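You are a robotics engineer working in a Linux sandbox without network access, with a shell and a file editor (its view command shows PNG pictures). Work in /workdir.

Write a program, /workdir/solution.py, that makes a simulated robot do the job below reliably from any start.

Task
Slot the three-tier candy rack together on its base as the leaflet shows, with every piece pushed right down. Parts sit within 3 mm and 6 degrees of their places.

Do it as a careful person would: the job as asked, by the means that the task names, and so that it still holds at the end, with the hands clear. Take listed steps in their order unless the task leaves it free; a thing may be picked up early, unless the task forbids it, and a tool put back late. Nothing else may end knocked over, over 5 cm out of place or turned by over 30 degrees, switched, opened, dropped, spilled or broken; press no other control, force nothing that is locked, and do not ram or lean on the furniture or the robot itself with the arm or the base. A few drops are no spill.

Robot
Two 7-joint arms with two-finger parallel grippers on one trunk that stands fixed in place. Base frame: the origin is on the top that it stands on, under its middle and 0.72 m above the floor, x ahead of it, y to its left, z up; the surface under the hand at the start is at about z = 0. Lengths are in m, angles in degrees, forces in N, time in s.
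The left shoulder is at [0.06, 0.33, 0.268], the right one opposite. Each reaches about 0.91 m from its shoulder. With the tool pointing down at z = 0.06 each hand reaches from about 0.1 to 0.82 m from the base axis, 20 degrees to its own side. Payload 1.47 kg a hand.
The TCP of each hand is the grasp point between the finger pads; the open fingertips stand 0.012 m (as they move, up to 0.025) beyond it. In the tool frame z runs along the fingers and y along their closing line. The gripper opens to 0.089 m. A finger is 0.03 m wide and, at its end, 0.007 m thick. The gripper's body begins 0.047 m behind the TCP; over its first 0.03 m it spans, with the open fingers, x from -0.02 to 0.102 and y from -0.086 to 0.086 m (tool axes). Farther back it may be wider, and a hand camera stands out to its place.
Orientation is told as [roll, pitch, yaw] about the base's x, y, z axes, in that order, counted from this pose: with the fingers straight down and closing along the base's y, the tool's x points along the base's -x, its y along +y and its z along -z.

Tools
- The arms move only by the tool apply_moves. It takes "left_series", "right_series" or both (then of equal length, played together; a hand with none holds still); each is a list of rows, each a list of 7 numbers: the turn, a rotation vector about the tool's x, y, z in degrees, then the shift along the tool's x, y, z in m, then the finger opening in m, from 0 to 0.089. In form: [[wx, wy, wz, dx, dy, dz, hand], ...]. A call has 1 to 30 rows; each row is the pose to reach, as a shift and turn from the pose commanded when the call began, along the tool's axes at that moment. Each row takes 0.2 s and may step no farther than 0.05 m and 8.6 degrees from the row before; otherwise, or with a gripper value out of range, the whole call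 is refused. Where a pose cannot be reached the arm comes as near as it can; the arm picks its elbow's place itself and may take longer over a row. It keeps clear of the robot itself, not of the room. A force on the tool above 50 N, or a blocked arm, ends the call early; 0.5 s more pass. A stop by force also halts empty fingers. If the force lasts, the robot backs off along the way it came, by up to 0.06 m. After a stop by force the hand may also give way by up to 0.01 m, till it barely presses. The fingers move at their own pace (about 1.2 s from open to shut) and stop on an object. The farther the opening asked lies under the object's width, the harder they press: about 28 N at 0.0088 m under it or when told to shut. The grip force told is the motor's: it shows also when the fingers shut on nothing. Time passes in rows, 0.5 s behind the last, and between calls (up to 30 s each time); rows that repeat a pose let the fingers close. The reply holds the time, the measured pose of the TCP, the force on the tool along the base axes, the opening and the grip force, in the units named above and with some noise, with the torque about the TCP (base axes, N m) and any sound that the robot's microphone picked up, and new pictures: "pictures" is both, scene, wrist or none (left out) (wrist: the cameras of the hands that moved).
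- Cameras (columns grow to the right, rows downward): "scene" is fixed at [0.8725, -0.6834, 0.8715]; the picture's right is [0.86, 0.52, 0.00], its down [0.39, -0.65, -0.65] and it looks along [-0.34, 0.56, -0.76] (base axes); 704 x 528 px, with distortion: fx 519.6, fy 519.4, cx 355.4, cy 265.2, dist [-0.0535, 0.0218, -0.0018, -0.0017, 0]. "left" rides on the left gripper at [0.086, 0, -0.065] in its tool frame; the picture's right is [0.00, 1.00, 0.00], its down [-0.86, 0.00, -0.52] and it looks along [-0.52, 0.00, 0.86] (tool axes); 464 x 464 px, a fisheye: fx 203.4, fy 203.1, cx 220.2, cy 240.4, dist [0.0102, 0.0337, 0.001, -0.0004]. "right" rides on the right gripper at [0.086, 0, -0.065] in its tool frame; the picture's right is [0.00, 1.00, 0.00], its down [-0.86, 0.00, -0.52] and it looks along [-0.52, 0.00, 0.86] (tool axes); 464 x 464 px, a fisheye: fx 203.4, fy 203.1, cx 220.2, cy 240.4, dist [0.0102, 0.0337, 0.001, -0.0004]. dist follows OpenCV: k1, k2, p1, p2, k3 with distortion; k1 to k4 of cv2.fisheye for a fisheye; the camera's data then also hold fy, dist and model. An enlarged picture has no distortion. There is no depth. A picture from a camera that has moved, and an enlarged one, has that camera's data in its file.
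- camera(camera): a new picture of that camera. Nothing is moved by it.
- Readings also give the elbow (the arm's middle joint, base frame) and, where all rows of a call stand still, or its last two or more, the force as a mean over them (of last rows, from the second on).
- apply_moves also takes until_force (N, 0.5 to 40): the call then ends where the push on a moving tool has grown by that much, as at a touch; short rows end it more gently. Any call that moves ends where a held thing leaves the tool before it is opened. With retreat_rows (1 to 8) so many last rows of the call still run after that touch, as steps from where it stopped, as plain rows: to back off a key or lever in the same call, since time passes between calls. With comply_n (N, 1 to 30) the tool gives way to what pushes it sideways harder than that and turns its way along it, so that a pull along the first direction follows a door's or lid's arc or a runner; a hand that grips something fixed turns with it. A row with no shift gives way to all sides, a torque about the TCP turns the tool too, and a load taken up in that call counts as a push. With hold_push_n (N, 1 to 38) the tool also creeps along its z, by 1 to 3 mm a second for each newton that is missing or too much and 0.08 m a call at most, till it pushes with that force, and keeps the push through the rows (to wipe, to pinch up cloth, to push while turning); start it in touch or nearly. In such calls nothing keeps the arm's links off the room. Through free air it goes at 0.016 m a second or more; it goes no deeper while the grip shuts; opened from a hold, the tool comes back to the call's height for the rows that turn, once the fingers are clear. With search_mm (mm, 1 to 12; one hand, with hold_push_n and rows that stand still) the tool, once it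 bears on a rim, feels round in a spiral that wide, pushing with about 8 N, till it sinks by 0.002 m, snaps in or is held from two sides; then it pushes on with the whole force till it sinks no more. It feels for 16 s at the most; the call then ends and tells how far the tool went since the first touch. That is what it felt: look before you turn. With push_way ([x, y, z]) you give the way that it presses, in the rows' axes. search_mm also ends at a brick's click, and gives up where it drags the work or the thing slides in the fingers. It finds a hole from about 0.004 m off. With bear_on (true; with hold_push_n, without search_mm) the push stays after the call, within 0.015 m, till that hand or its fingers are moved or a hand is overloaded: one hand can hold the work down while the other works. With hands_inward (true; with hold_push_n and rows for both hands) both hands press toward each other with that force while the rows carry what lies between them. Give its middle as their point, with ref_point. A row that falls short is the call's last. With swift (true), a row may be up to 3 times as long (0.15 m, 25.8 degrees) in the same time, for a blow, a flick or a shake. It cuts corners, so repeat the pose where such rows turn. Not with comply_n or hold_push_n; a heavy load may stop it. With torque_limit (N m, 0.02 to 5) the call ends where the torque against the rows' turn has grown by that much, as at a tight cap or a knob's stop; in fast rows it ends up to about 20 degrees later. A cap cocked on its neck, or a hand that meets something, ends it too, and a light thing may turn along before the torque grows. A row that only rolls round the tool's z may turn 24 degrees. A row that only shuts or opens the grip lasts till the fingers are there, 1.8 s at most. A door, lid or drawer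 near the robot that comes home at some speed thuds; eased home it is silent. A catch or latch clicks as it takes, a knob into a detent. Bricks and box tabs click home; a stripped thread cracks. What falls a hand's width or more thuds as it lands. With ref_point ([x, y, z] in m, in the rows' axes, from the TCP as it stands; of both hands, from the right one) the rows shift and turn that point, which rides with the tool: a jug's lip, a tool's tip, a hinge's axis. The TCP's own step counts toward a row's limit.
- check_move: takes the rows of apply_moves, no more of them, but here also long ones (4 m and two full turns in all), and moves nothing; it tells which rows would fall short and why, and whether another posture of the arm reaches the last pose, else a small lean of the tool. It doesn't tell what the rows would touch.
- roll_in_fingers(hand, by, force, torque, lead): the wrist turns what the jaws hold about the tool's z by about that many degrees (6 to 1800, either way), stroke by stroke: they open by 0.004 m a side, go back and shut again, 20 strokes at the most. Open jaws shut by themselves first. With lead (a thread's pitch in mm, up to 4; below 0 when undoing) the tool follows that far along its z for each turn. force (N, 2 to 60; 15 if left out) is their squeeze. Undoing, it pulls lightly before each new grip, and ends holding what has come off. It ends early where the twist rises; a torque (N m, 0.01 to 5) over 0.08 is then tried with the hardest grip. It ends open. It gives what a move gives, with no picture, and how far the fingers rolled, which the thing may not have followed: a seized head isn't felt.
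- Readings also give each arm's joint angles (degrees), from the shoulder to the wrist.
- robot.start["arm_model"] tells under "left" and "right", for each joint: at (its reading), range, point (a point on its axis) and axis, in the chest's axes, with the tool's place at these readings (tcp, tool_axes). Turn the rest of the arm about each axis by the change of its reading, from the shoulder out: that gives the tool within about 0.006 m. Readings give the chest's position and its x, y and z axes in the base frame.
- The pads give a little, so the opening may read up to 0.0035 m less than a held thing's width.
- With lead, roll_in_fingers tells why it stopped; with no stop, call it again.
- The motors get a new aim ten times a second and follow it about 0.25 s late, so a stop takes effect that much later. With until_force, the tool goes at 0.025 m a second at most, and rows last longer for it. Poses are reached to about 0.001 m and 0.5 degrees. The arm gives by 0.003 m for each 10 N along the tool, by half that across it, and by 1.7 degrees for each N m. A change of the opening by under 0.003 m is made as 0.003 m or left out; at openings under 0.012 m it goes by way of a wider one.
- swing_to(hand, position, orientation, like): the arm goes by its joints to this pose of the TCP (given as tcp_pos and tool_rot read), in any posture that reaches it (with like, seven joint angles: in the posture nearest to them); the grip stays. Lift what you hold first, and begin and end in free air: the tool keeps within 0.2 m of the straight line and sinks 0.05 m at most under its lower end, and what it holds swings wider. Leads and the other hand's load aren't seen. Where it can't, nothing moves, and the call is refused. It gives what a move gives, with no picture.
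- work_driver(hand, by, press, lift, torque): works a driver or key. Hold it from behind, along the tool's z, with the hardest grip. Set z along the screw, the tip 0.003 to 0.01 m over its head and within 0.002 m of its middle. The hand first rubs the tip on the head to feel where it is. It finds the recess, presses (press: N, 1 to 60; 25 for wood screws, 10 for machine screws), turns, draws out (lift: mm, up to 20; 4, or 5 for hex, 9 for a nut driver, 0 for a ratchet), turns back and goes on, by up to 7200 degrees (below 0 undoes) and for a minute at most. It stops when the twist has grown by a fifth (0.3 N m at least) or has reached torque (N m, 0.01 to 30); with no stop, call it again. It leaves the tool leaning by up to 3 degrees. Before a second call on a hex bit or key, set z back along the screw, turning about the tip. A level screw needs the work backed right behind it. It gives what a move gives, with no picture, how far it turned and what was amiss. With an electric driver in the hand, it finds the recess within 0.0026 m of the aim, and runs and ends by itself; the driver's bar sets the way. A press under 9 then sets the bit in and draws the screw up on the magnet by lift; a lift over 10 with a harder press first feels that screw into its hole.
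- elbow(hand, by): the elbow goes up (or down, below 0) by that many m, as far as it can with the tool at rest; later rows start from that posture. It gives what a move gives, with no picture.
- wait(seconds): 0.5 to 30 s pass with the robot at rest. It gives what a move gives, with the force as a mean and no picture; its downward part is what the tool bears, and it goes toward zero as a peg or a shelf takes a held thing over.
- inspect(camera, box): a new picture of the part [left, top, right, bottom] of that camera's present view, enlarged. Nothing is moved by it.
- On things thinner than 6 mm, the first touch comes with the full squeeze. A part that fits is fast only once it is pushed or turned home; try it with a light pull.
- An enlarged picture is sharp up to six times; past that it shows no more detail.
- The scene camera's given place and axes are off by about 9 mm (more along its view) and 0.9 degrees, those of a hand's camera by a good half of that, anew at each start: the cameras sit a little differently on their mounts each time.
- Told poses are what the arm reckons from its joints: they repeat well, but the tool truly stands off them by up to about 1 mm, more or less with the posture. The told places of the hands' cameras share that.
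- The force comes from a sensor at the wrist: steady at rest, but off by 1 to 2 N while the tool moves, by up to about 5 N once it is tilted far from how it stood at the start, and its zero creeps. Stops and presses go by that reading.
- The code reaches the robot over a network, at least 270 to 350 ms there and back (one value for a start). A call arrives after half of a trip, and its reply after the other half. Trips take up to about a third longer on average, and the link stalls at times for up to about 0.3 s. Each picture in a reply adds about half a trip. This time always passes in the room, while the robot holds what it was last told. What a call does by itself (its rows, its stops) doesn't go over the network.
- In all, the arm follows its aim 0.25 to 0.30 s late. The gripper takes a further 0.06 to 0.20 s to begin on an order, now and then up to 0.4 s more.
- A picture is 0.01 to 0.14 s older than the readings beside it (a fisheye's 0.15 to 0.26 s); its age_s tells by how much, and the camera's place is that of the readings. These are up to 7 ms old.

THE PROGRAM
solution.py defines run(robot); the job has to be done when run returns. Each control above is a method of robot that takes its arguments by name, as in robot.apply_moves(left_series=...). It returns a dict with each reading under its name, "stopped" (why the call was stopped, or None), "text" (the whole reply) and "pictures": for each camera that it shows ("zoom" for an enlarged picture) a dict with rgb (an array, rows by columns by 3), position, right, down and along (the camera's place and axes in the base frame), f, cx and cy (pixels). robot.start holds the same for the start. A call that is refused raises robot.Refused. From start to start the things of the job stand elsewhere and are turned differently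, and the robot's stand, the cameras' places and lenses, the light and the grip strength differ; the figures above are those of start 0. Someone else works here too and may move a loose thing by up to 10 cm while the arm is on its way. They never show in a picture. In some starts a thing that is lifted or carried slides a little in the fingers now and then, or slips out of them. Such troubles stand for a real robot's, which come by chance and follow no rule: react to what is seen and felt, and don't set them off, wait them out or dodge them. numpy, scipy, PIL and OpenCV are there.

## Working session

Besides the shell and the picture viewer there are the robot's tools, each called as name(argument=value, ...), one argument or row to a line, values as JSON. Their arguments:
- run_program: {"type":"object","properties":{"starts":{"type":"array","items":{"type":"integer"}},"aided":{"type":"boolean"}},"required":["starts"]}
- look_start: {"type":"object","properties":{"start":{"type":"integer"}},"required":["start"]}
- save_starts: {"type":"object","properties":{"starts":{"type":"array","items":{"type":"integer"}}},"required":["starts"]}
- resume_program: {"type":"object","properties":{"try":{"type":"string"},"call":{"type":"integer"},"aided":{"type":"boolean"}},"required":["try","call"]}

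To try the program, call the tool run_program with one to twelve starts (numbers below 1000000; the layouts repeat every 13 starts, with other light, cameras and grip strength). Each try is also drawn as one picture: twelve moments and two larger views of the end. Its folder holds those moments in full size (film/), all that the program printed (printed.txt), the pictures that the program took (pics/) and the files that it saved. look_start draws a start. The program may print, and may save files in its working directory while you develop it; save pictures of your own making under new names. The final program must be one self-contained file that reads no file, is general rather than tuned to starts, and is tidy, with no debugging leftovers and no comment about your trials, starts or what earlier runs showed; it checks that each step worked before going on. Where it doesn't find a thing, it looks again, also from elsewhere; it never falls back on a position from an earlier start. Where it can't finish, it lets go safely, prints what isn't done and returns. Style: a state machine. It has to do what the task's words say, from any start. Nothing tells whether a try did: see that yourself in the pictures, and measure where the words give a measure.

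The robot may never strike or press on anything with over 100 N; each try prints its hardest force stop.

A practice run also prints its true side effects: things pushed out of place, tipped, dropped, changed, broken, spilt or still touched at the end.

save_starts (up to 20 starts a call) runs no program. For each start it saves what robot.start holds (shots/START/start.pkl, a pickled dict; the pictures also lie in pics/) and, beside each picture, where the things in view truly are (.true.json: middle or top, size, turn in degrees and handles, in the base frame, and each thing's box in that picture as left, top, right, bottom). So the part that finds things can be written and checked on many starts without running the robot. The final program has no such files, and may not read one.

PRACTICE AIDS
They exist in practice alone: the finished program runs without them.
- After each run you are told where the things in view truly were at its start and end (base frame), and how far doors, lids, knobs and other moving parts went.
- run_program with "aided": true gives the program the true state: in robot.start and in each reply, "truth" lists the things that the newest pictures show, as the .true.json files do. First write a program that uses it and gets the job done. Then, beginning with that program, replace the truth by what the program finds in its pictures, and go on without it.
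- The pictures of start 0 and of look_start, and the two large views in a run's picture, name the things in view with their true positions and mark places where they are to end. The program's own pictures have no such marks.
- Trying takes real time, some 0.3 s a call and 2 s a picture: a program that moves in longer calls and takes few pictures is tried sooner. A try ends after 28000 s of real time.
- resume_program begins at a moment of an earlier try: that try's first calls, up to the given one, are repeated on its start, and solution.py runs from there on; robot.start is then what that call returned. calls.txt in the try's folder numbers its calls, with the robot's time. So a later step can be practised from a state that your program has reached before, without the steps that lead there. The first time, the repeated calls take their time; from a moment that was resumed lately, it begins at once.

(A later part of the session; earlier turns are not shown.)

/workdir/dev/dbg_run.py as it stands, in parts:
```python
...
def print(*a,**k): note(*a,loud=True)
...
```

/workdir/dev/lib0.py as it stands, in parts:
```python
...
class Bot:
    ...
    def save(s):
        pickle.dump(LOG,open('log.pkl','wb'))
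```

run_program(
  starts=[200,201,202,203,204,205,206,207,208,209,210,211],
)

```text
start 200: the program ran to its end; ended at 1015 s after 439 calls; force stops 0; side effects: none; picture: runs/041_start200/film.png
truly, at the start (base frame, m): stepped rack side middle [0.214, -0.15, 0.083], turned 45.0 degrees; stepped rack side middle [0.177, -0.113, 0.083], turned 45.0 degrees; slotted rack shelf middle [0.779, 0.134, 0.029], turned 45.0 degrees; slotted rack shelf middle [0.658, 0.254, 0.029], turned 45.0 degrees; slotted rack shelf middle [0.718, 0.194, 0.029], turned 45.0 degrees; rack lip middle [0.361, -0.297, 0.052], turned 45.0 degrees; rack lip middle [0.324, -0.26, 0.052], turned 45.0 degrees; rack lip middle [0.287, -0.223, 0.052], turned 45.0 degrees; rack header middle [0.25, -0.187, 0.07], turned 45.0 degrees; lane divider middle [0.536, 0.246, 0.033], turned 135.0 degrees; lane divider middle [0.569, 0.279, 0.033], turned 135.0 degrees; lane divider middle [0.601, 0.311, 0.033], turned 135.0 degrees; lane divider middle [0.634, 0.344, 0.033], turned 135.0 degrees; lane divider middle [0.666, 0.376, 0.033], turned 135.0 degrees; candy rack base middle [0.481, 0.007, 0.022], turned 45.0 degrees; rack jig board middle [0.481, 0.007, 0.023], turned 45.0 degrees
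truly, at the end (base frame, m): stepped rack side middle [0.41, -0.063, 0.084], turned 135.0 degrees; stepped rack side middle [0.552, 0.078, 0.084], turned 135.0 degrees; slotted rack shelf middle [0.481, 0.007, 0.109], turned 45.0 degrees; slotted rack shelf middle [0.525, -0.036, 0.084], turned 45.0 degrees; slotted rack shelf middle [0.437, 0.051, 0.134], turned 45.0 degrees; rack lip middle [0.546, -0.058, 0.067], turned 45.0 degrees; rack lip middle [0.503, -0.014, 0.092], turned 45.0 degrees; rack lip middle [0.459, 0.03, 0.117], turned 45.0 degrees; rack header middle [0.415, 0.073, 0.16], turned 45.0 degrees; lane divider middle [0.502, -0.06, 0.097], turned 134.0 degrees; lane divider middle [0.549, -0.013, 0.097], turned 135.0 degrees; lane divider middle [0.458, -0.016, 0.122], turned 135.0 degrees; lane divider middle [0.505, 0.031, 0.122], turned 135.0 degrees; lane divider middle [0.437, 0.051, 0.147], turned 135.0 degrees; candy rack leaflet middle [0.523, 0.469, 0.133], turned 47.0 degrees
The rack is assembled.

start 201: the program ran to its end; ended at 1169 s after 505 calls; force stops 0; side effects: none; picture: runs/041_start201/film.png
truly, at the start (base frame, m): stepped rack side middle [0.214, -0.15, 0.083], turned 45.0 degrees; stepped rack side middle [0.177, -0.113, 0.083], turned 45.0 degrees; slotted rack shelf middle [0.779, 0.134, 0.029], turned 45.0 degrees; slotted rack shelf middle [0.658, 0.254, 0.029], turned 45.0 degrees; slotted rack shelf middle [0.718, 0.194, 0.029], turned 45.0 degrees; rack lip middle [0.361, -0.297, 0.052], turned 45.0 degrees; rack lip middle [0.324, -0.26, 0.052], turned 45.0 degrees; rack lip middle [0.287, -0.223, 0.052], turned 45.0 degrees; rack header middle [0.25, -0.187, 0.07],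 turned 45.0 degrees; lane divider middle [0.536, 0.246, 0.033], turned 135.0 degrees; lane divider middle [0.569, 0.279, 0.033], turned 135.0 degrees; lane divider middle [0.601, 0.311, 0.033], turned 135.0 degrees; lane divider middle [0.634, 0.344, 0.033], turned 135.0 degrees; lane divider middle [0.666, 0.376, 0.033], turned 135.0 degrees; candy rack base middle [0.481, 0.007, 0.022], turned 45.0 degrees; rack jig board middle [0.481, 0.007, 0.023], turned 45.0 degrees
truly, at the end (base frame, m): stepped rack side middle [0.41, -0.063, 0.084], turned 135.0 degrees; stepped rack side middle [0.551, 0.078, 0.084], turned 135.0 degrees; slotted rack shelf middle [0.481, 0.007, 0.109], turned 45.0 degrees; slotted rack shelf middle [0.525, -0.037, 0.084], turned 45.0 degrees; slotted rack shelf middle [0.437, 0.051, 0.134], turned 45.0 degrees; rack lip middle [0.546, -0.058, 0.067], turned 45.0 degrees; rack lip middle [0.502, -0.015, 0.092], turned 45.0 degrees; rack lip middle [0.458, 0.029, 0.117], turned 45.0 degrees; rack header middle [0.415, 0.073, 0.16], turned 45.0 degrees; lane divider middle [0.502, -0.06, 0.097], turned 135.0 degrees; lane divider middle [0.548, -0.013, 0.097], turned 135.0 degrees; lane divider middle [0.458, -0.016, 0.122], turned 135.0 degrees; lane divider middle [0.505, 0.031, 0.122], turned 135.0 degrees; lane divider middle [0.437, 0.051, 0.147], turned 135.0 degrees; candy rack leaflet middle [0.493, 0.499, 0.133], turned 34.0 degrees
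divider 1: it slipped out of the fingers
divider 1: the fingers met something
The rack is assembled.

start 202: the program ran to its end; ended at 1044 s after 440 calls; force stops 0; side effects: none; picture: runs/041_start202/film.png
truly, at the start (base frame, m): stepped rack side middle [0.214, -0.15, 0.083], turned 45.0 degrees; stepped rack side middle [0.177, -0.113, 0.083], turned 45.0 degrees; slotted rack shelf middle [0.779, 0.134, 0.029], turned 45.0 degrees; slotted rack shelf middle [0.658, 0.254, 0.029], turned 45.0 degrees; slotted rack shelf middle [0.718, 0.194, 0.029], turned 45.0 degrees; rack lip middle [0.361, -0.297, 0.052], turned 45.0 degrees; rack lip middle [0.324, -0.26, 0.052], turned 45.0 degrees; rack lip middle [0.287, -0.223, 0.052], turned 45.0 degrees; rack header middle [0.25, -0.187, 0.07], turned 45.0 degrees; lane divider middle [0.536, 0.246, 0.033], turned 135.0 degrees; lane divider middle [0.569, 0.279, 0.033], turned 135.0 degrees; lane divider middle [0.601, 0.311, 0.033], turned 135.0 degrees; lane divider middle [0.634, 0.344, 0.033], turned 135.0 degrees; lane divider middle [0.666, 0.376, 0.033], turned 135.0 degrees; candy rack base middle [0.481, 0.007, 0.022], turned 45.0 degrees; rack jig board middle [0.481, 0.007, 0.023], turned 45.0 degrees
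truly, at the end (base frame, m): stepped rack side middle [0.41, -0.064, 0.084], turned 135.0 degrees; stepped rack side middle [0.552, 0.078, 0.084], turned 135.0 degrees; slotted rack shelf middle [0.481, 0.007, 0.109], turned 45.0 degrees; slotted rack shelf middle [0.525, -0.037, 0.084], turned 45.0 degrees; slotted rack shelf middle [0.437, 0.051, 0.134], turned 45.0 degrees; rack lip middle [0.547, -0.058, 0.067], turned 45.0 degrees; rack lip middle [0.503, -0.014, 0.092], turned 45.0 degrees; rack lip middle [0.459, 0.029, 0.117], turned 45.0 degrees; rack header middle [0.416, 0.073, 0.16], turned 45.0 degrees; lane divider middle [0.502, -0.06, 0.097], turned 135.0 degrees; lane divider middle [0.549, -0.013, 0.097], turned 135.0 degrees; lane divider middle [0.458, -0.016, 0.122], turned 136.0 degrees; lane divider middle [0.505, 0.03, 0.122], turned 135.0 degrees; lane divider middle [0.437, 0.051, 0.147], turned 136.0 degrees; candy rack leaflet middle [0.473, 0.504, 0.133], turned 43.0 degrees
The rack is assembled.

start 203: the program ran to its end; ended at 1209 s after 492 calls; force stops 0; side effects: none; picture: runs/041_start203/film.png
truly, at the start (base frame, m): stepped rack side middle [0.214, -0.15, 0.083], turned 45.0 degrees; stepped rack side middle [0.177, -0.113, 0.083], turned 45.0 degrees; slotted rack shelf middle [0.779, 0.134, 0.029], turned 45.0 degrees; slotted rack shelf middle [0.657, 0.252, 0.029], turned 45.0 degrees; slotted rack shelf middle [0.718, 0.194, 0.029], turned 45.0 degrees; rack lip middle [0.361, -0.297, 0.052], turned 45.0 degrees; rack lip middle [0.324, -0.26, 0.052], turned 45.0 degrees; rack lip middle [0.287, -0.223, 0.052], turned 45.0 degrees; rack header middle [0.25, -0.187, 0.07],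 turned 45.0 degrees; lane divider middle [0.536, 0.246, 0.033], turned 135.0 degrees; lane divider middle [0.569, 0.279, 0.033], turned 135.0 degrees; lane divider middle [0.6, 0.309, 0.033], turned 136.0 degrees; candy rack base middle [0.481, 0.007, 0.022], turned 45.0 degrees; rack jig board middle [0.481, 0.007, 0.023], turned 45.0 degrees; candy rack leaflet middle [0.575, 0.482, 0.093], turned 152.0 degrees
truly, at the end (base frame, m): stepped rack side middle [0.411, -0.064, 0.084], turned 135.0 degrees; stepped rack side middle [0.552, 0.078, 0.084], turned 135.0 degrees; slotted rack shelf middle [0.482, 0.007, 0.109], turned 45.0 degrees; slotted rack shelf middle [0.525, -0.037, 0.084], turned 45.0 degrees; slotted rack shelf middle [0.437, 0.05, 0.134], turned 45.0 degrees; rack lip middle [0.547, -0.059, 0.067], turned 45.0 degrees; rack lip middle [0.503, -0.015, 0.092], turned 45.0 degrees; rack lip middle [0.459, 0.029, 0.117], turned 45.0 degrees; rack header middle [0.416, 0.073, 0.16], turned 45.0 degrees; lane divider middle [0.502, -0.06, 0.097], turned 135.0 degrees; lane divider middle [0.548, -0.013, 0.097], turned 135.0 degrees; lane divider middle [0.458, -0.017, 0.122], turned 135.0 degrees; lane divider middle [0.505, 0.03, 0.122], turned 135.0 degrees; lane divider middle [0.437, 0.05, 0.147], turned 135.0 degrees; candy rack leaflet middle [0.582, 0.487, 0.088], turned 153.0 degrees
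The rack is assembled.

start 204: the program ran to its end; ended at 1248 s after 494 calls; force stops 0; side effects: none; picture: runs/041_start204/film.png
truly, at the start (base frame, m): stepped rack side middle [0.214, -0.15, 0.083], turned 45.0 degrees; stepped rack side middle [0.177, -0.113, 0.083], turned 45.0 degrees; slotted rack shelf middle [0.779, 0.132, 0.029], turned 45.0 degrees; slotted rack shelf middle [0.659, 0.253, 0.029], turned 45.0 degrees; slotted rack shelf middle [0.719, 0.193, 0.029], turned 45.0 degrees; rack lip middle [0.361, -0.297, 0.052], turned 45.0 degrees; rack lip middle [0.324, -0.261, 0.052], turned 45.0 degrees; rack lip middle [0.287, -0.224, 0.052], turned 45.0 degrees; rack header middle [0.251, -0.187, 0.07], turned 45.0 degrees; lane divider middle [0.537, 0.245, 0.033], turned 135.0 degrees; lane divider middle [0.57, 0.278, 0.033], turned 135.0 degrees; lane divider middle [0.603, 0.31, 0.033], turned 135.0 degrees; lane divider middle [0.636, 0.342, 0.033], turned 135.0 degrees; lane divider middle [0.665, 0.37, 0.036], turned 137.0 degrees; candy rack base middle [0.481, 0.006, 0.022], turned 45.0 degrees; rack jig board middle [0.482, 0.006, 0.023], turned 45.0 degrees
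truly, at the end (base frame, m): stepped rack side middle [0.411, -0.064, 0.084], turned 135.0 degrees; stepped rack side middle [0.552, 0.077, 0.084], turned 135.0 degrees; slotted rack shelf middle [0.482, 0.007, 0.109], turned 45.0 degrees; slotted rack shelf middle [0.526, -0.037, 0.084], turned 45.0 degrees; slotted rack shelf middle [0.438, 0.051, 0.134], turned 45.0 degrees; rack lip middle [0.547, -0.059, 0.067], turned 45.0 degrees; rack lip middle [0.503, -0.015, 0.092], turned 45.0 degrees; rack lip middle [0.46, 0.029, 0.117], turned 45.0 degrees; rack header middle [0.416, 0.073, 0.16], turned 45.0 degrees; lane divider middle [0.502, -0.061, 0.097], turned 135.0 degrees; lane divider middle [0.549, -0.014, 0.097], turned 135.0 degrees; lane divider middle [0.458, -0.017, 0.122], turned 135.0 degrees; lane divider middle [0.506, 0.03, 0.122], turned 135.0 degrees; lane divider middle [0.438, 0.051, 0.147], turned 135.0 degrees; candy rack leaflet middle [0.759, 0.466, 0.248], turned -141.0 degrees
The rack is assembled.

start 205: the program ran to its end; ended at 1227 s after 519 calls; force stops 0; side effects: none; picture: runs/041_start205/film.png
truly, at the start (base frame, m): stepped rack side middle [0.457, -0.355, 0.083], turned 90.0 degrees; stepped rack side middle [0.405, -0.355, 0.083], turned 90.0 degrees; slotted rack shelf middle [0.656, 0.245, 0.029], turned 90.0 degrees; slotted rack shelf middle [0.486, 0.245, 0.029], turned 90.0 degrees; slotted rack shelf middle [0.571, 0.245, 0.029], turned 90.0 degrees; rack lip middle [0.665, -0.355, 0.052], turned 90.0 degrees; rack lip middle [0.613, -0.355, 0.052], turned 90.0 degrees; rack lip middle [0.561, -0.355, 0.052], turned 90.0 degrees; rack header middle [0.509, -0.355, 0.07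], turned 90.0 degrees; lane divider middle [0.405, 0.153, 0.033], turned 180.0 degrees; lane divider middle [0.405, 0.199, 0.033], turned 180.0 degrees; lane divider middle [0.405, 0.245, 0.033], turned 180.0 degrees; lane divider middle [0.405, 0.291, 0.033], turned 180.0 degrees; lane divider middle [0.405, 0.337, 0.033], turned 180.0 degrees; candy rack leaflet middle [0.244, 0.24, 0.133], turned 91.0 degrees; candy rack base middle [0.535, -0.055, 0.022], turned 90.0 degrees
truly, at the end (base frame, m): stepped rack side middle [0.535, -0.155, 0.084], turned 180.0 degrees; stepped rack side middle [0.535, 0.045, 0.084], turned -180.0 degrees; slotted rack shelf middle [0.535, -0.055, 0.109], turned 90.0 degrees; slotted rack shelf middle [0.597, -0.055, 0.084], turned 90.0 degrees; slotted rack shelf middle [0.473, -0.056, 0.134], turned 90.0 degrees; rack lip middle [0.628, -0.055, 0.067], turned 90.0 degrees; rack lip middle [0.566, -0.055, 0.092], turned 90.0 degrees; rack lip middle [0.504, -0.055, 0.117], turned 90.0 degrees; rack header middle [0.442, -0.055, 0.16], turned 90.0 degrees; lane divider middle [0.597, -0.088, 0.097], turned -180.0 degrees; lane divider middle [0.597, -0.022, 0.097], turned -180.0 degrees; lane divider middle [0.536, -0.088, 0.122], turned -180.0 degrees; lane divider middle [0.536, -0.022, 0.122], turned -180.0 degrees; lane divider middle [0.473, -0.055, 0.147], turned 0.0 degrees; painted trim middle [0.37, 0.76, 0.189], turned -90.0 degrees; routing template middle [0.22, 0.76, 0.189], turned -90.0 degrees
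lip 2: it slipped out of the fingers
divider 5: it slipped out of the fingers
The rack is assembled.

start 206: the program ran to its end; ended at 1029 s after 440 calls; force stops 0; side effects: none; picture: runs/041_start206/film.png
truly, at the start (base frame, m): stepped rack side middle [0.214, -0.15, 0.083], turned 45.0 degrees; stepped rack side middle [0.177, -0.113, 0.083], turned 45.0 degrees; slotted rack shelf middle [0.779, 0.134, 0.029], turned 45.0 degrees; slotted rack shelf middle [0.658, 0.254, 0.029], turned 45.0 degrees; slotted rack shelf middle [0.718, 0.194, 0.029], turned 45.0 degrees; rack lip middle [0.361, -0.297, 0.052], turned 45.0 degrees; rack lip middle [0.324, -0.26, 0.052], turned 45.0 degrees; rack lip middle [0.287, -0.223, 0.052], turned 45.0 degrees; rack header middle [0.25, -0.187, 0.07], turned 45.0 degrees; lane divider middle [0.536, 0.246, 0.033], turned 135.0 degrees; lane divider middle [0.569, 0.279, 0.033], turned 135.0 degrees; lane divider middle [0.601, 0.311, 0.033], turned 135.0 degrees; lane divider middle [0.634, 0.344, 0.033], turned 135.0 degrees; lane divider middle [0.666, 0.376, 0.033], turned 135.0 degrees; candy rack leaflet middle [0.482, 0.501, 0.133], turned 35.0 degrees; candy rack base middle [0.481, 0.007, 0.022], turned 45.0 degrees
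truly, at the end (base frame, m): stepped rack side middle [0.411, -0.064, 0.084], turned 135.0 degrees; stepped rack side middle [0.552, 0.078, 0.084], turned 135.0 degrees; slotted rack shelf middle [0.482, 0.007, 0.109], turned 45.0 degrees; slotted rack shelf middle [0.525, -0.037, 0.084], turned 45.0 degrees; slotted rack shelf middle [0.437, 0.051, 0.134], turned 45.0 degrees; rack lip middle [0.547, -0.059, 0.067], turned 45.0 degrees; rack lip middle [0.503, -0.015, 0.092], turned 45.0 degrees; rack lip middle [0.459, 0.029, 0.117], turned 45.0 degrees; rack header middle [0.416, 0.073, 0.16], turned 45.0 degrees; lane divider middle [0.502, -0.06, 0.097], turned 135.0 degrees; lane divider middle [0.549, -0.014, 0.097], turned 135.0 degrees; lane divider middle [0.458, -0.016, 0.122], turned 135.0 degrees; lane divider middle [0.505, 0.03, 0.122], turned 135.0 degrees; lane divider middle [0.437, 0.051, 0.147], turned 136.0 degrees; candy rack leaflet middle [0.482, 0.501, 0.133], turned 35.0 degrees
The rack is assembled.

start 207: the program ran to its end; ended at 1018 s after 435 calls; force stops 0; side effects: none; picture: runs/041_start207/film.png
truly, at the start (base frame, m): stepped rack side middle [0.457, -0.355, 0.083], turned 90.0 degrees; stepped rack side middle [0.405, -0.355, 0.083], turned 90.0 degrees; slotted rack shelf middle [0.656, 0.245, 0.029], turned 90.0 degrees; slotted rack shelf middle [0.486, 0.245, 0.029], turned 90.0 degrees; slotted rack shelf middle [0.571, 0.245, 0.029], turned 90.0 degrees; rack lip middle [0.665, -0.355, 0.052], turned 90.0 degrees; rack lip middle [0.613, -0.355, 0.052], turned 90.0 degrees; rack lip middle [0.561, -0.355, 0.052], turned 90.0 degrees; rack header middle [0.509, -0.355, 0.07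], turned 90.0 degrees; lane divider middle [0.405, 0.153, 0.033], turned 180.0 degrees; lane divider middle [0.405, 0.199, 0.033], turned 180.0 degrees; lane divider middle [0.405, 0.245, 0.033], turned 180.0 degrees; lane divider middle [0.405, 0.291, 0.033], turned 180.0 degrees; lane divider middle [0.405, 0.337, 0.033], turned 180.0 degrees; candy rack leaflet middle [0.241, 0.255, 0.133], turned 90.0 degrees; candy rack base middle [0.535, -0.055, 0.022], turned 90.0 degrees
truly, at the end (base frame, m): stepped rack side middle [0.535, -0.155, 0.084], turned 180.0 degrees; stepped rack side middle [0.535, 0.045, 0.084], turned 180.0 degrees; slotted rack shelf middle [0.535, -0.055, 0.109], turned 90.0 degrees; slotted rack shelf middle [0.597, -0.055, 0.084], turned 90.0 degrees; slotted rack shelf middle [0.473, -0.056, 0.134], turned 90.0 degrees; rack lip middle [0.628, -0.055, 0.067], turned 90.0 degrees; rack lip middle [0.566, -0.055, 0.092], turned 90.0 degrees; rack lip middle [0.504, -0.055, 0.117], turned 90.0 degrees; rack header middle [0.442, -0.055, 0.16], turned 90.0 degrees; lane divider middle [0.598, -0.088, 0.097], turned -180.0 degrees; lane divider middle [0.598, -0.022, 0.097], turned -180.0 degrees; lane divider middle [0.536, -0.088, 0.122], turned 180.0 degrees; lane divider middle [0.536, -0.022, 0.122], turned -180.0 degrees; lane divider middle [0.473, -0.056, 0.147], turned 180.0 degrees; painted trim middle [0.37, 0.76, 0.189], turned -90.0 degrees; routing template middle [0.22, 0.76, 0.189], turned -90.0 degrees
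The rack is assembled.

start 208: the program ran to its end; ended at 1327 s after 530 calls; force stops 0; side effects: none; picture: runs/041_start208/film.png
truly, at the start (base frame, m): stepped rack side middle [0.457, -0.355, 0.083], turned 90.0 degrees; stepped rack side middle [0.405, -0.355, 0.083], turned 90.0 degrees; slotted rack shelf middle [0.656, 0.245, 0.029], turned 90.0 degrees; slotted rack shelf middle [0.486, 0.245, 0.029], turned 90.0 degrees; slotted rack shelf middle [0.571, 0.245, 0.029], turned 90.0 degrees; rack lip middle [0.665, -0.355, 0.052], turned 90.0 degrees; rack lip middle [0.613, -0.355, 0.052], turned 90.0 degrees; rack lip middle [0.561, -0.355, 0.052], turned 90.0 degrees; rack header middle [0.509, -0.355, 0.07], turned 90.0 degrees; lane divider middle [0.405, 0.153, 0.033], turned 180.0 degrees; lane divider middle [0.405, 0.199, 0.033], turned 180.0 degrees; lane divider middle [0.405, 0.245, 0.033], turned 180.0 degrees; lane divider middle [0.405, 0.291, 0.033], turned 180.0 degrees; lane divider middle [0.405, 0.337, 0.033], turned 180.0 degrees; candy rack leaflet middle [0.249, 0.239, 0.133], turned 90.0 degrees; candy rack base middle [0.535, -0.055, 0.022], turned 90.0 degrees
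truly, at the end (base frame, m): stepped rack side middle [0.535, -0.155, 0.084], turned -180.0 degrees; stepped rack side middle [0.535, 0.045, 0.084], turned -180.0 degrees; slotted rack shelf middle [0.535, -0.055, 0.109], turned 90.0 degrees; slotted rack shelf middle [0.597, -0.055, 0.084], turned 90.0 degrees; slotted rack shelf middle [0.473, -0.056, 0.134], turned 90.0 degrees; rack lip middle [0.628, -0.055, 0.067], turned 90.0 degrees; rack lip middle [0.566, -0.055, 0.092], turned 90.0 degrees; rack lip middle [0.504, -0.055, 0.117], turned 90.0 degrees; rack header middle [0.442, -0.055, 0.16], turned 90.0 degrees; lane divider middle [0.597, -0.088, 0.097], turned 180.0 degrees; lane divider middle [0.597, -0.022, 0.097], turned -180.0 degrees; lane divider middle [0.535, -0.089, 0.122], turned 180.0 degrees; lane divider middle [0.535, -0.023, 0.122], turned 180.0 degrees; lane divider middle [0.473, -0.056, 0.147], turned 180.0 degrees; painted trim middle [0.37, 0.76, 0.189], turned -90.0 degrees; routing template middle [0.22, 0.76, 0.189], turned -90.0 degrees
lip 2: it slipped out of the fingers
lip 2: it slipped out of the fingers
header: it slipped out of the fingers
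The rack is assembled.

start 209: the program ran to its end; ended at 1228 s after 512 calls; force stops 0; side effects: none; picture: runs/041_start209/film.png
truly, at the start (base frame, m): stepped rack side middle [0.214, -0.15, 0.083], turned 45.0 degrees; stepped rack side middle [0.177, -0.113, 0.083], turned 45.0 degrees; slotted rack shelf middle [0.779, 0.134, 0.029], turned 45.0 degrees; slotted rack shelf middle [0.658, 0.254, 0.029], turned 45.0 degrees; slotted rack shelf middle [0.718, 0.194, 0.029], turned 45.0 degrees; rack lip middle [0.361, -0.297, 0.052], turned 45.0 degrees; rack lip middle [0.324, -0.26, 0.052], turned 45.0 degrees; rack lip middle [0.287, -0.223, 0.052], turned 45.0 degrees; rack header middle [0.25, -0.187, 0.07], turned 45.0 degrees; lane divider middle [0.536, 0.246, 0.033], turned 135.0 degrees; lane divider middle [0.569, 0.279, 0.033], turned 135.0 degrees; lane divider middle [0.601, 0.311, 0.033], turned 135.0 degrees; lane divider middle [0.634, 0.344, 0.033], turned 135.0 degrees; lane divider middle [0.666, 0.376, 0.033], turned 135.0 degrees; candy rack base middle [0.481, 0.007, 0.022], turned 45.0 degrees; rack jig board middle [0.481, 0.007, 0.023], turned 45.0 degrees
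truly, at the end (base frame, m): stepped rack side middle [0.409, -0.063, 0.084], turned 135.0 degrees; stepped rack side middle [0.551, 0.078, 0.084], turned 135.0 degrees; slotted rack shelf middle [0.48, 0.007, 0.109], turned 45.0 degrees; slotted rack shelf middle [0.524, -0.037, 0.084], turned 45.0 degrees; slotted rack shelf middle [0.436, 0.051, 0.134], turned 45.0 degrees; rack lip middle [0.546, -0.058, 0.067], turned 45.0 degrees; rack lip middle [0.502, -0.014, 0.092], turned 45.0 degrees; rack lip middle [0.458, 0.03, 0.117], turned 45.0 degrees; rack header middle [0.414, 0.073, 0.16], turned 45.0 degrees; lane divider middle [0.501, -0.06, 0.097], turned 135.0 degrees; lane divider middle [0.547, -0.013, 0.097], turned 134.0 degrees; lane divider middle [0.457, -0.016, 0.122], turned 135.0 degrees; lane divider middle [0.504, 0.031, 0.122], turned 135.0 degrees; lane divider middle [0.436, 0.051, 0.147], turned 135.0 degrees; candy rack leaflet middle [0.534, 0.482, 0.133], turned 48.0 degrees
left side: it slipped out of the fingers
divider 4: it slipped out of the fingers
The rack is assembled.

start 210: the program ran to its end; ended at 956 s after 398 calls; force stops 0; side effects: none; picture: runs/041_start210/film.png
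truly, at the start (base frame, m): stepped rack side middle [0.214, -0.15, 0.083], turned 45.0 degrees; stepped rack side middle [0.177, -0.113, 0.083], turned 45.0 degrees; slotted rack shelf middle [0.779, 0.134, 0.029], turned 45.0 degrees; slotted rack shelf middle [0.658, 0.254, 0.029], turned 45.0 degrees; slotted rack shelf middle [0.718, 0.194, 0.029], turned 45.0 degrees; rack lip middle [0.361, -0.297, 0.052], turned 45.0 degrees; rack lip middle [0.324, -0.26, 0.052], turned 45.0 degrees; rack lip middle [0.287, -0.223, 0.052], turned 45.0 degrees; rack header middle [0.25, -0.187, 0.07], turned 45.0 degrees; lane divider middle [0.536, 0.246, 0.033], turned 135.0 degrees; lane divider middle [0.569, 0.279, 0.033], turned 135.0 degrees; lane divider middle [0.601, 0.311, 0.033], turned 135.0 degrees; lane divider middle [0.634, 0.344, 0.033], turned 135.0 degrees; lane divider middle [0.666, 0.376, 0.033], turned 135.0 degrees; candy rack leaflet middle [0.495, 0.484, 0.133], turned 46.0 degrees; candy rack base middle [0.481, 0.007, 0.022], turned 45.0 degrees
truly, at the end (base frame, m): stepped rack side middle [0.41, -0.064, 0.084], turned 135.0 degrees; stepped rack side middle [0.552, 0.078, 0.084], turned 135.0 degrees; slotted rack shelf middle [0.481, 0.007, 0.109], turned 45.0 degrees; slotted rack shelf middle [0.525, -0.037, 0.084], turned 45.0 degrees; slotted rack shelf middle [0.438, 0.051, 0.134], turned 45.0 degrees; rack lip middle [0.547, -0.059, 0.067], turned 45.0 degrees; rack lip middle [0.503, -0.015, 0.092], turned 45.0 degrees; rack lip middle [0.459, 0.029, 0.117], turned 45.0 degrees; rack header middle [0.416, 0.073, 0.16], turned 45.0 degrees; lane divider middle [0.502, -0.06, 0.097], turned 135.0 degrees; lane divider middle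 [0.549, -0.013, 0.097], turned 135.0 degrees; lane divider middle [0.458, -0.016, 0.122], turned 135.0 degrees; lane divider middle [0.505, 0.031, 0.122], turned 135.0 degrees; lane divider middle [0.438, 0.051, 0.147], turned 135.0 degrees; candy rack leaflet middle [0.495, 0.484, 0.133], turned 46.0 degrees
The scene camera does not show the base clearly; going on with the hands' cameras alone.
The rack is assembled.

start 211: the program ran to its end; ended at 1016 s after 439 calls; force stops 0; side effects: none; picture: runs/041_start211/film.png
truly, at the start (base frame, m): stepped rack side middle [0.457, -0.355, 0.083], turned 90.0 degrees; stepped rack side middle [0.405, -0.355, 0.083], turned 90.0 degrees; slotted rack shelf middle [0.656, 0.245, 0.029], turned 90.0 degrees; slotted rack shelf middle [0.486, 0.245, 0.029], turned 90.0 degrees; slotted rack shelf middle [0.571, 0.245, 0.029], turned 90.0 degrees; rack lip middle [0.665, -0.355, 0.052], turned 90.0 degrees; rack lip middle [0.613, -0.355, 0.052], turned 90.0 degrees; rack lip middle [0.561, -0.355, 0.052], turned 90.0 degrees; rack header middle [0.509, -0.355, 0.07], turned 90.0 degrees; lane divider middle [0.405, 0.153, 0.033], turned 180.0 degrees; lane divider middle [0.405, 0.199, 0.033], turned 180.0 degrees; lane divider middle [0.405, 0.245, 0.033], turned 180.0 degrees; lane divider middle [0.405, 0.291, 0.033], turned 180.0 degrees; lane divider middle [0.405, 0.337, 0.033], turned 180.0 degrees; candy rack leaflet middle [0.227, 0.277, 0.133], turned 88.0 degrees; candy rack base middle [0.535, -0.055, 0.022], turned 90.0 degrees
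truly, at the end (base frame, m): stepped rack side middle [0.535, -0.155, 0.084], turned 180.0 degrees; stepped rack side middle [0.535, 0.045, 0.084], turned 180.0 degrees; slotted rack shelf middle [0.535, -0.055, 0.109], turned 90.0 degrees; slotted rack shelf middle [0.597, -0.055, 0.084], turned 90.0 degrees; slotted rack shelf middle [0.473, -0.056, 0.134], turned 90.0 degrees; rack lip middle [0.628, -0.055, 0.067], turned 90.0 degrees; rack lip middle [0.566, -0.055, 0.092], turned 90.0 degrees; rack lip middle [0.504, -0.055, 0.117], turned 90.0 degrees; rack header middle [0.442, -0.055, 0.16], turned 90.0 degrees; lane divider middle [0.597, -0.088, 0.097], turned 180.0 degrees; lane divider middle [0.597, -0.022, 0.097], turned 180.0 degrees; lane divider middle [0.535, -0.088, 0.122], turned 180.0 degrees; lane divider middle [0.535, -0.022, 0.122], turned 179.0 degrees; lane divider middle [0.473, -0.056, 0.147], turned 180.0 degrees; painted trim middle [0.37, 0.76, 0.189], turned -90.0 degrees; routing template middle [0.22, 0.76, 0.189], turned -90.0 degrees
The rack is assembled.
```

View /workdir/runs/041_start208/film.png

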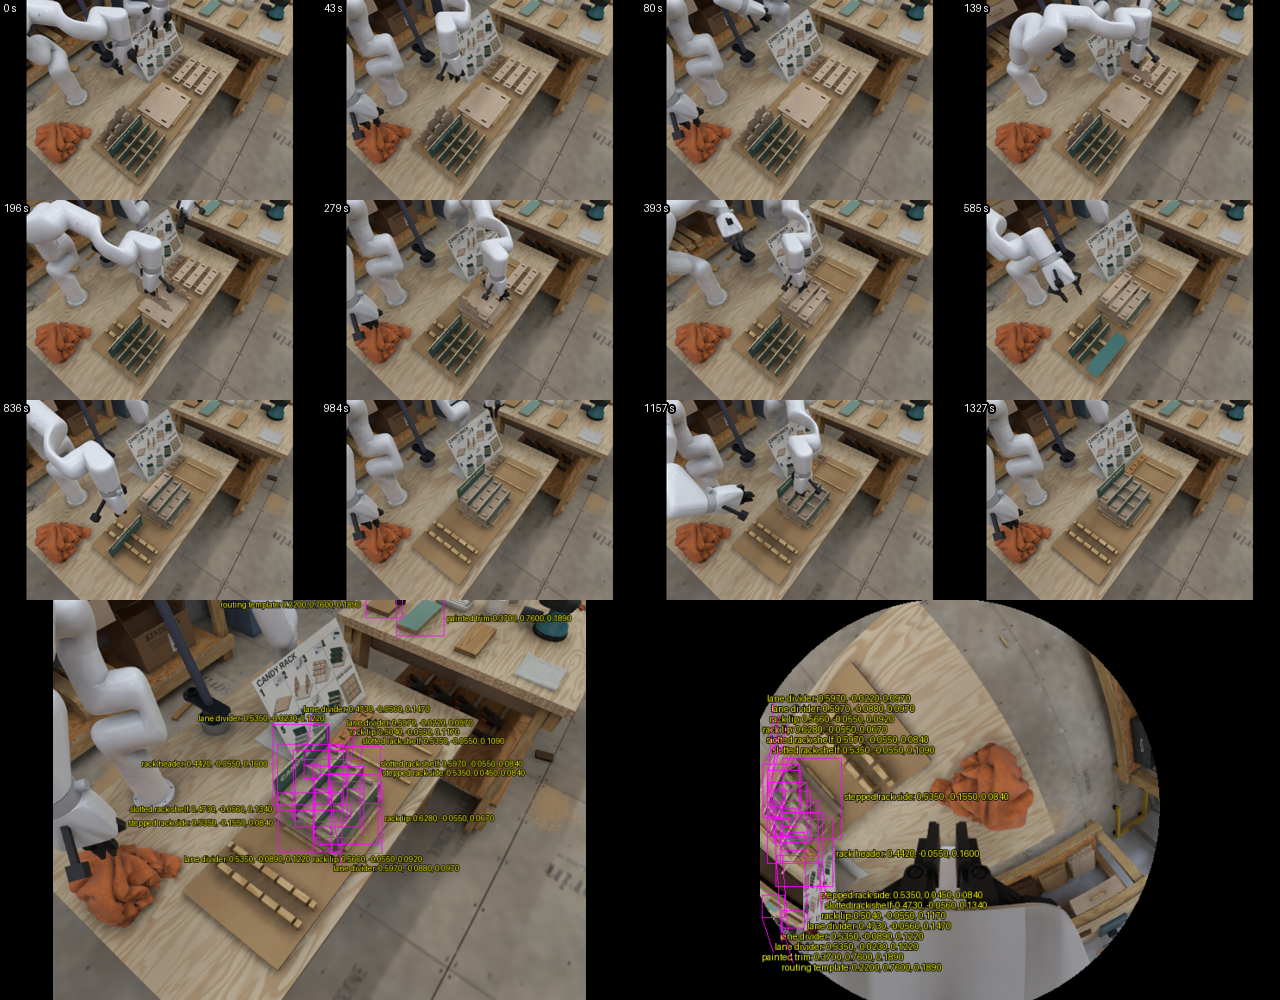

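View /workdir/runs/041_start204/film.png

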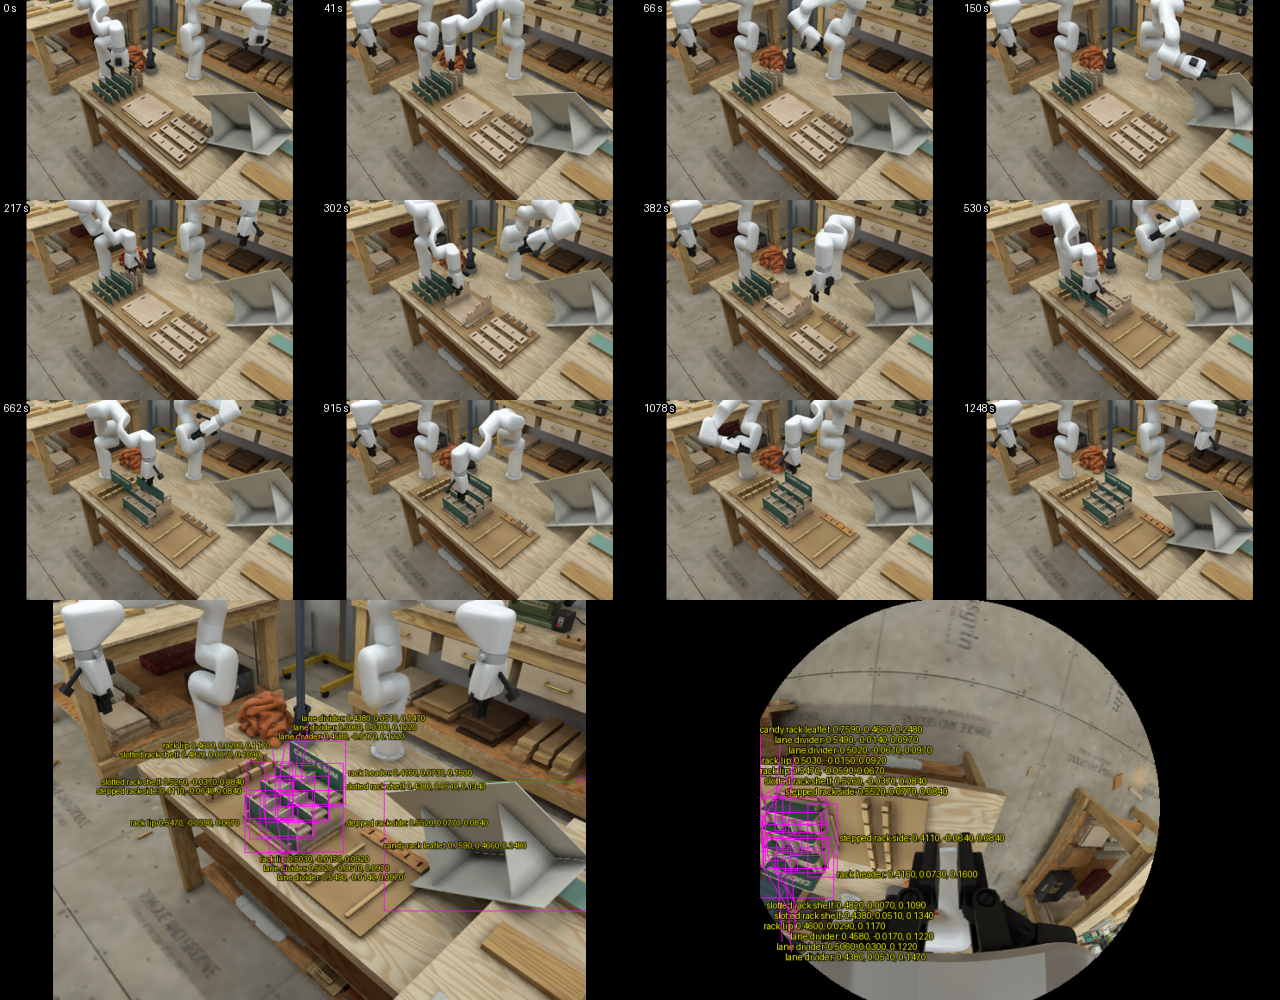

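```bash
cd /workdir/runs; ls 041_start201 041_start201/film; for s in 201 205 208 209; do echo == $s; cat 041_start$s/printed.txt; grep -n -i -E "thud|left the tool" 041_start$s/calls.txt | cut -c1-220; done
```

```text
041_start201:
calls.txt
film
film.png
pics
printed.txt
solution.py

041_start201/film:
00_0s.png
01_41s.png
02_65s.png
03_137s.png
04_197s.png
05_283s.png
06_355s.png
07_488s.png
08_673s.png
09_911s.png
10_1012s.png
11_1169s.png
== 201
divider 1: it slipped out of the fingers
divider 1: the fingers met something
The rack is assembled.
== 205
lip 2: it slipped out of the fingers
divider 5: it slipped out of the fingers
The rack is assembled.
== 208
lip 2: it slipped out of the fingers
lip 2: it slipped out of the fingers
header: it slipped out of the fingers
The rack is assembled.
== 209
left side: it slipped out of the fingers
divider 4: it slipped out of the fingers
The rack is assembled.
```

```bash
cd /workdir/runs; python - <<'E'
from PIL import Image
import glob
ims=[]
for r in ('040_start172','040_start174','041_start208','041_start200'):
    f=sorted(glob.glob(r+'/film/*.png'))[-1]; im=Image.open(f).convert('RGB'); print(f,im.size); ims.append(im)
w,h=ims[0].size
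o=Image.new('RGB',(2*w,2*h))
for i,im in enumerate(ims): o.paste(im,((i%2)*w,(i//2)*h))
o.save('/tmp/ends.png')
E
```

```text
040_start172/film/11_1860s.png (640, 400)
040_start174/film/11_1930s.png (640, 400)
041_start208/film/11_1327s.png (640, 400)
041_start200/film/11_1015s.png (640, 400)
```

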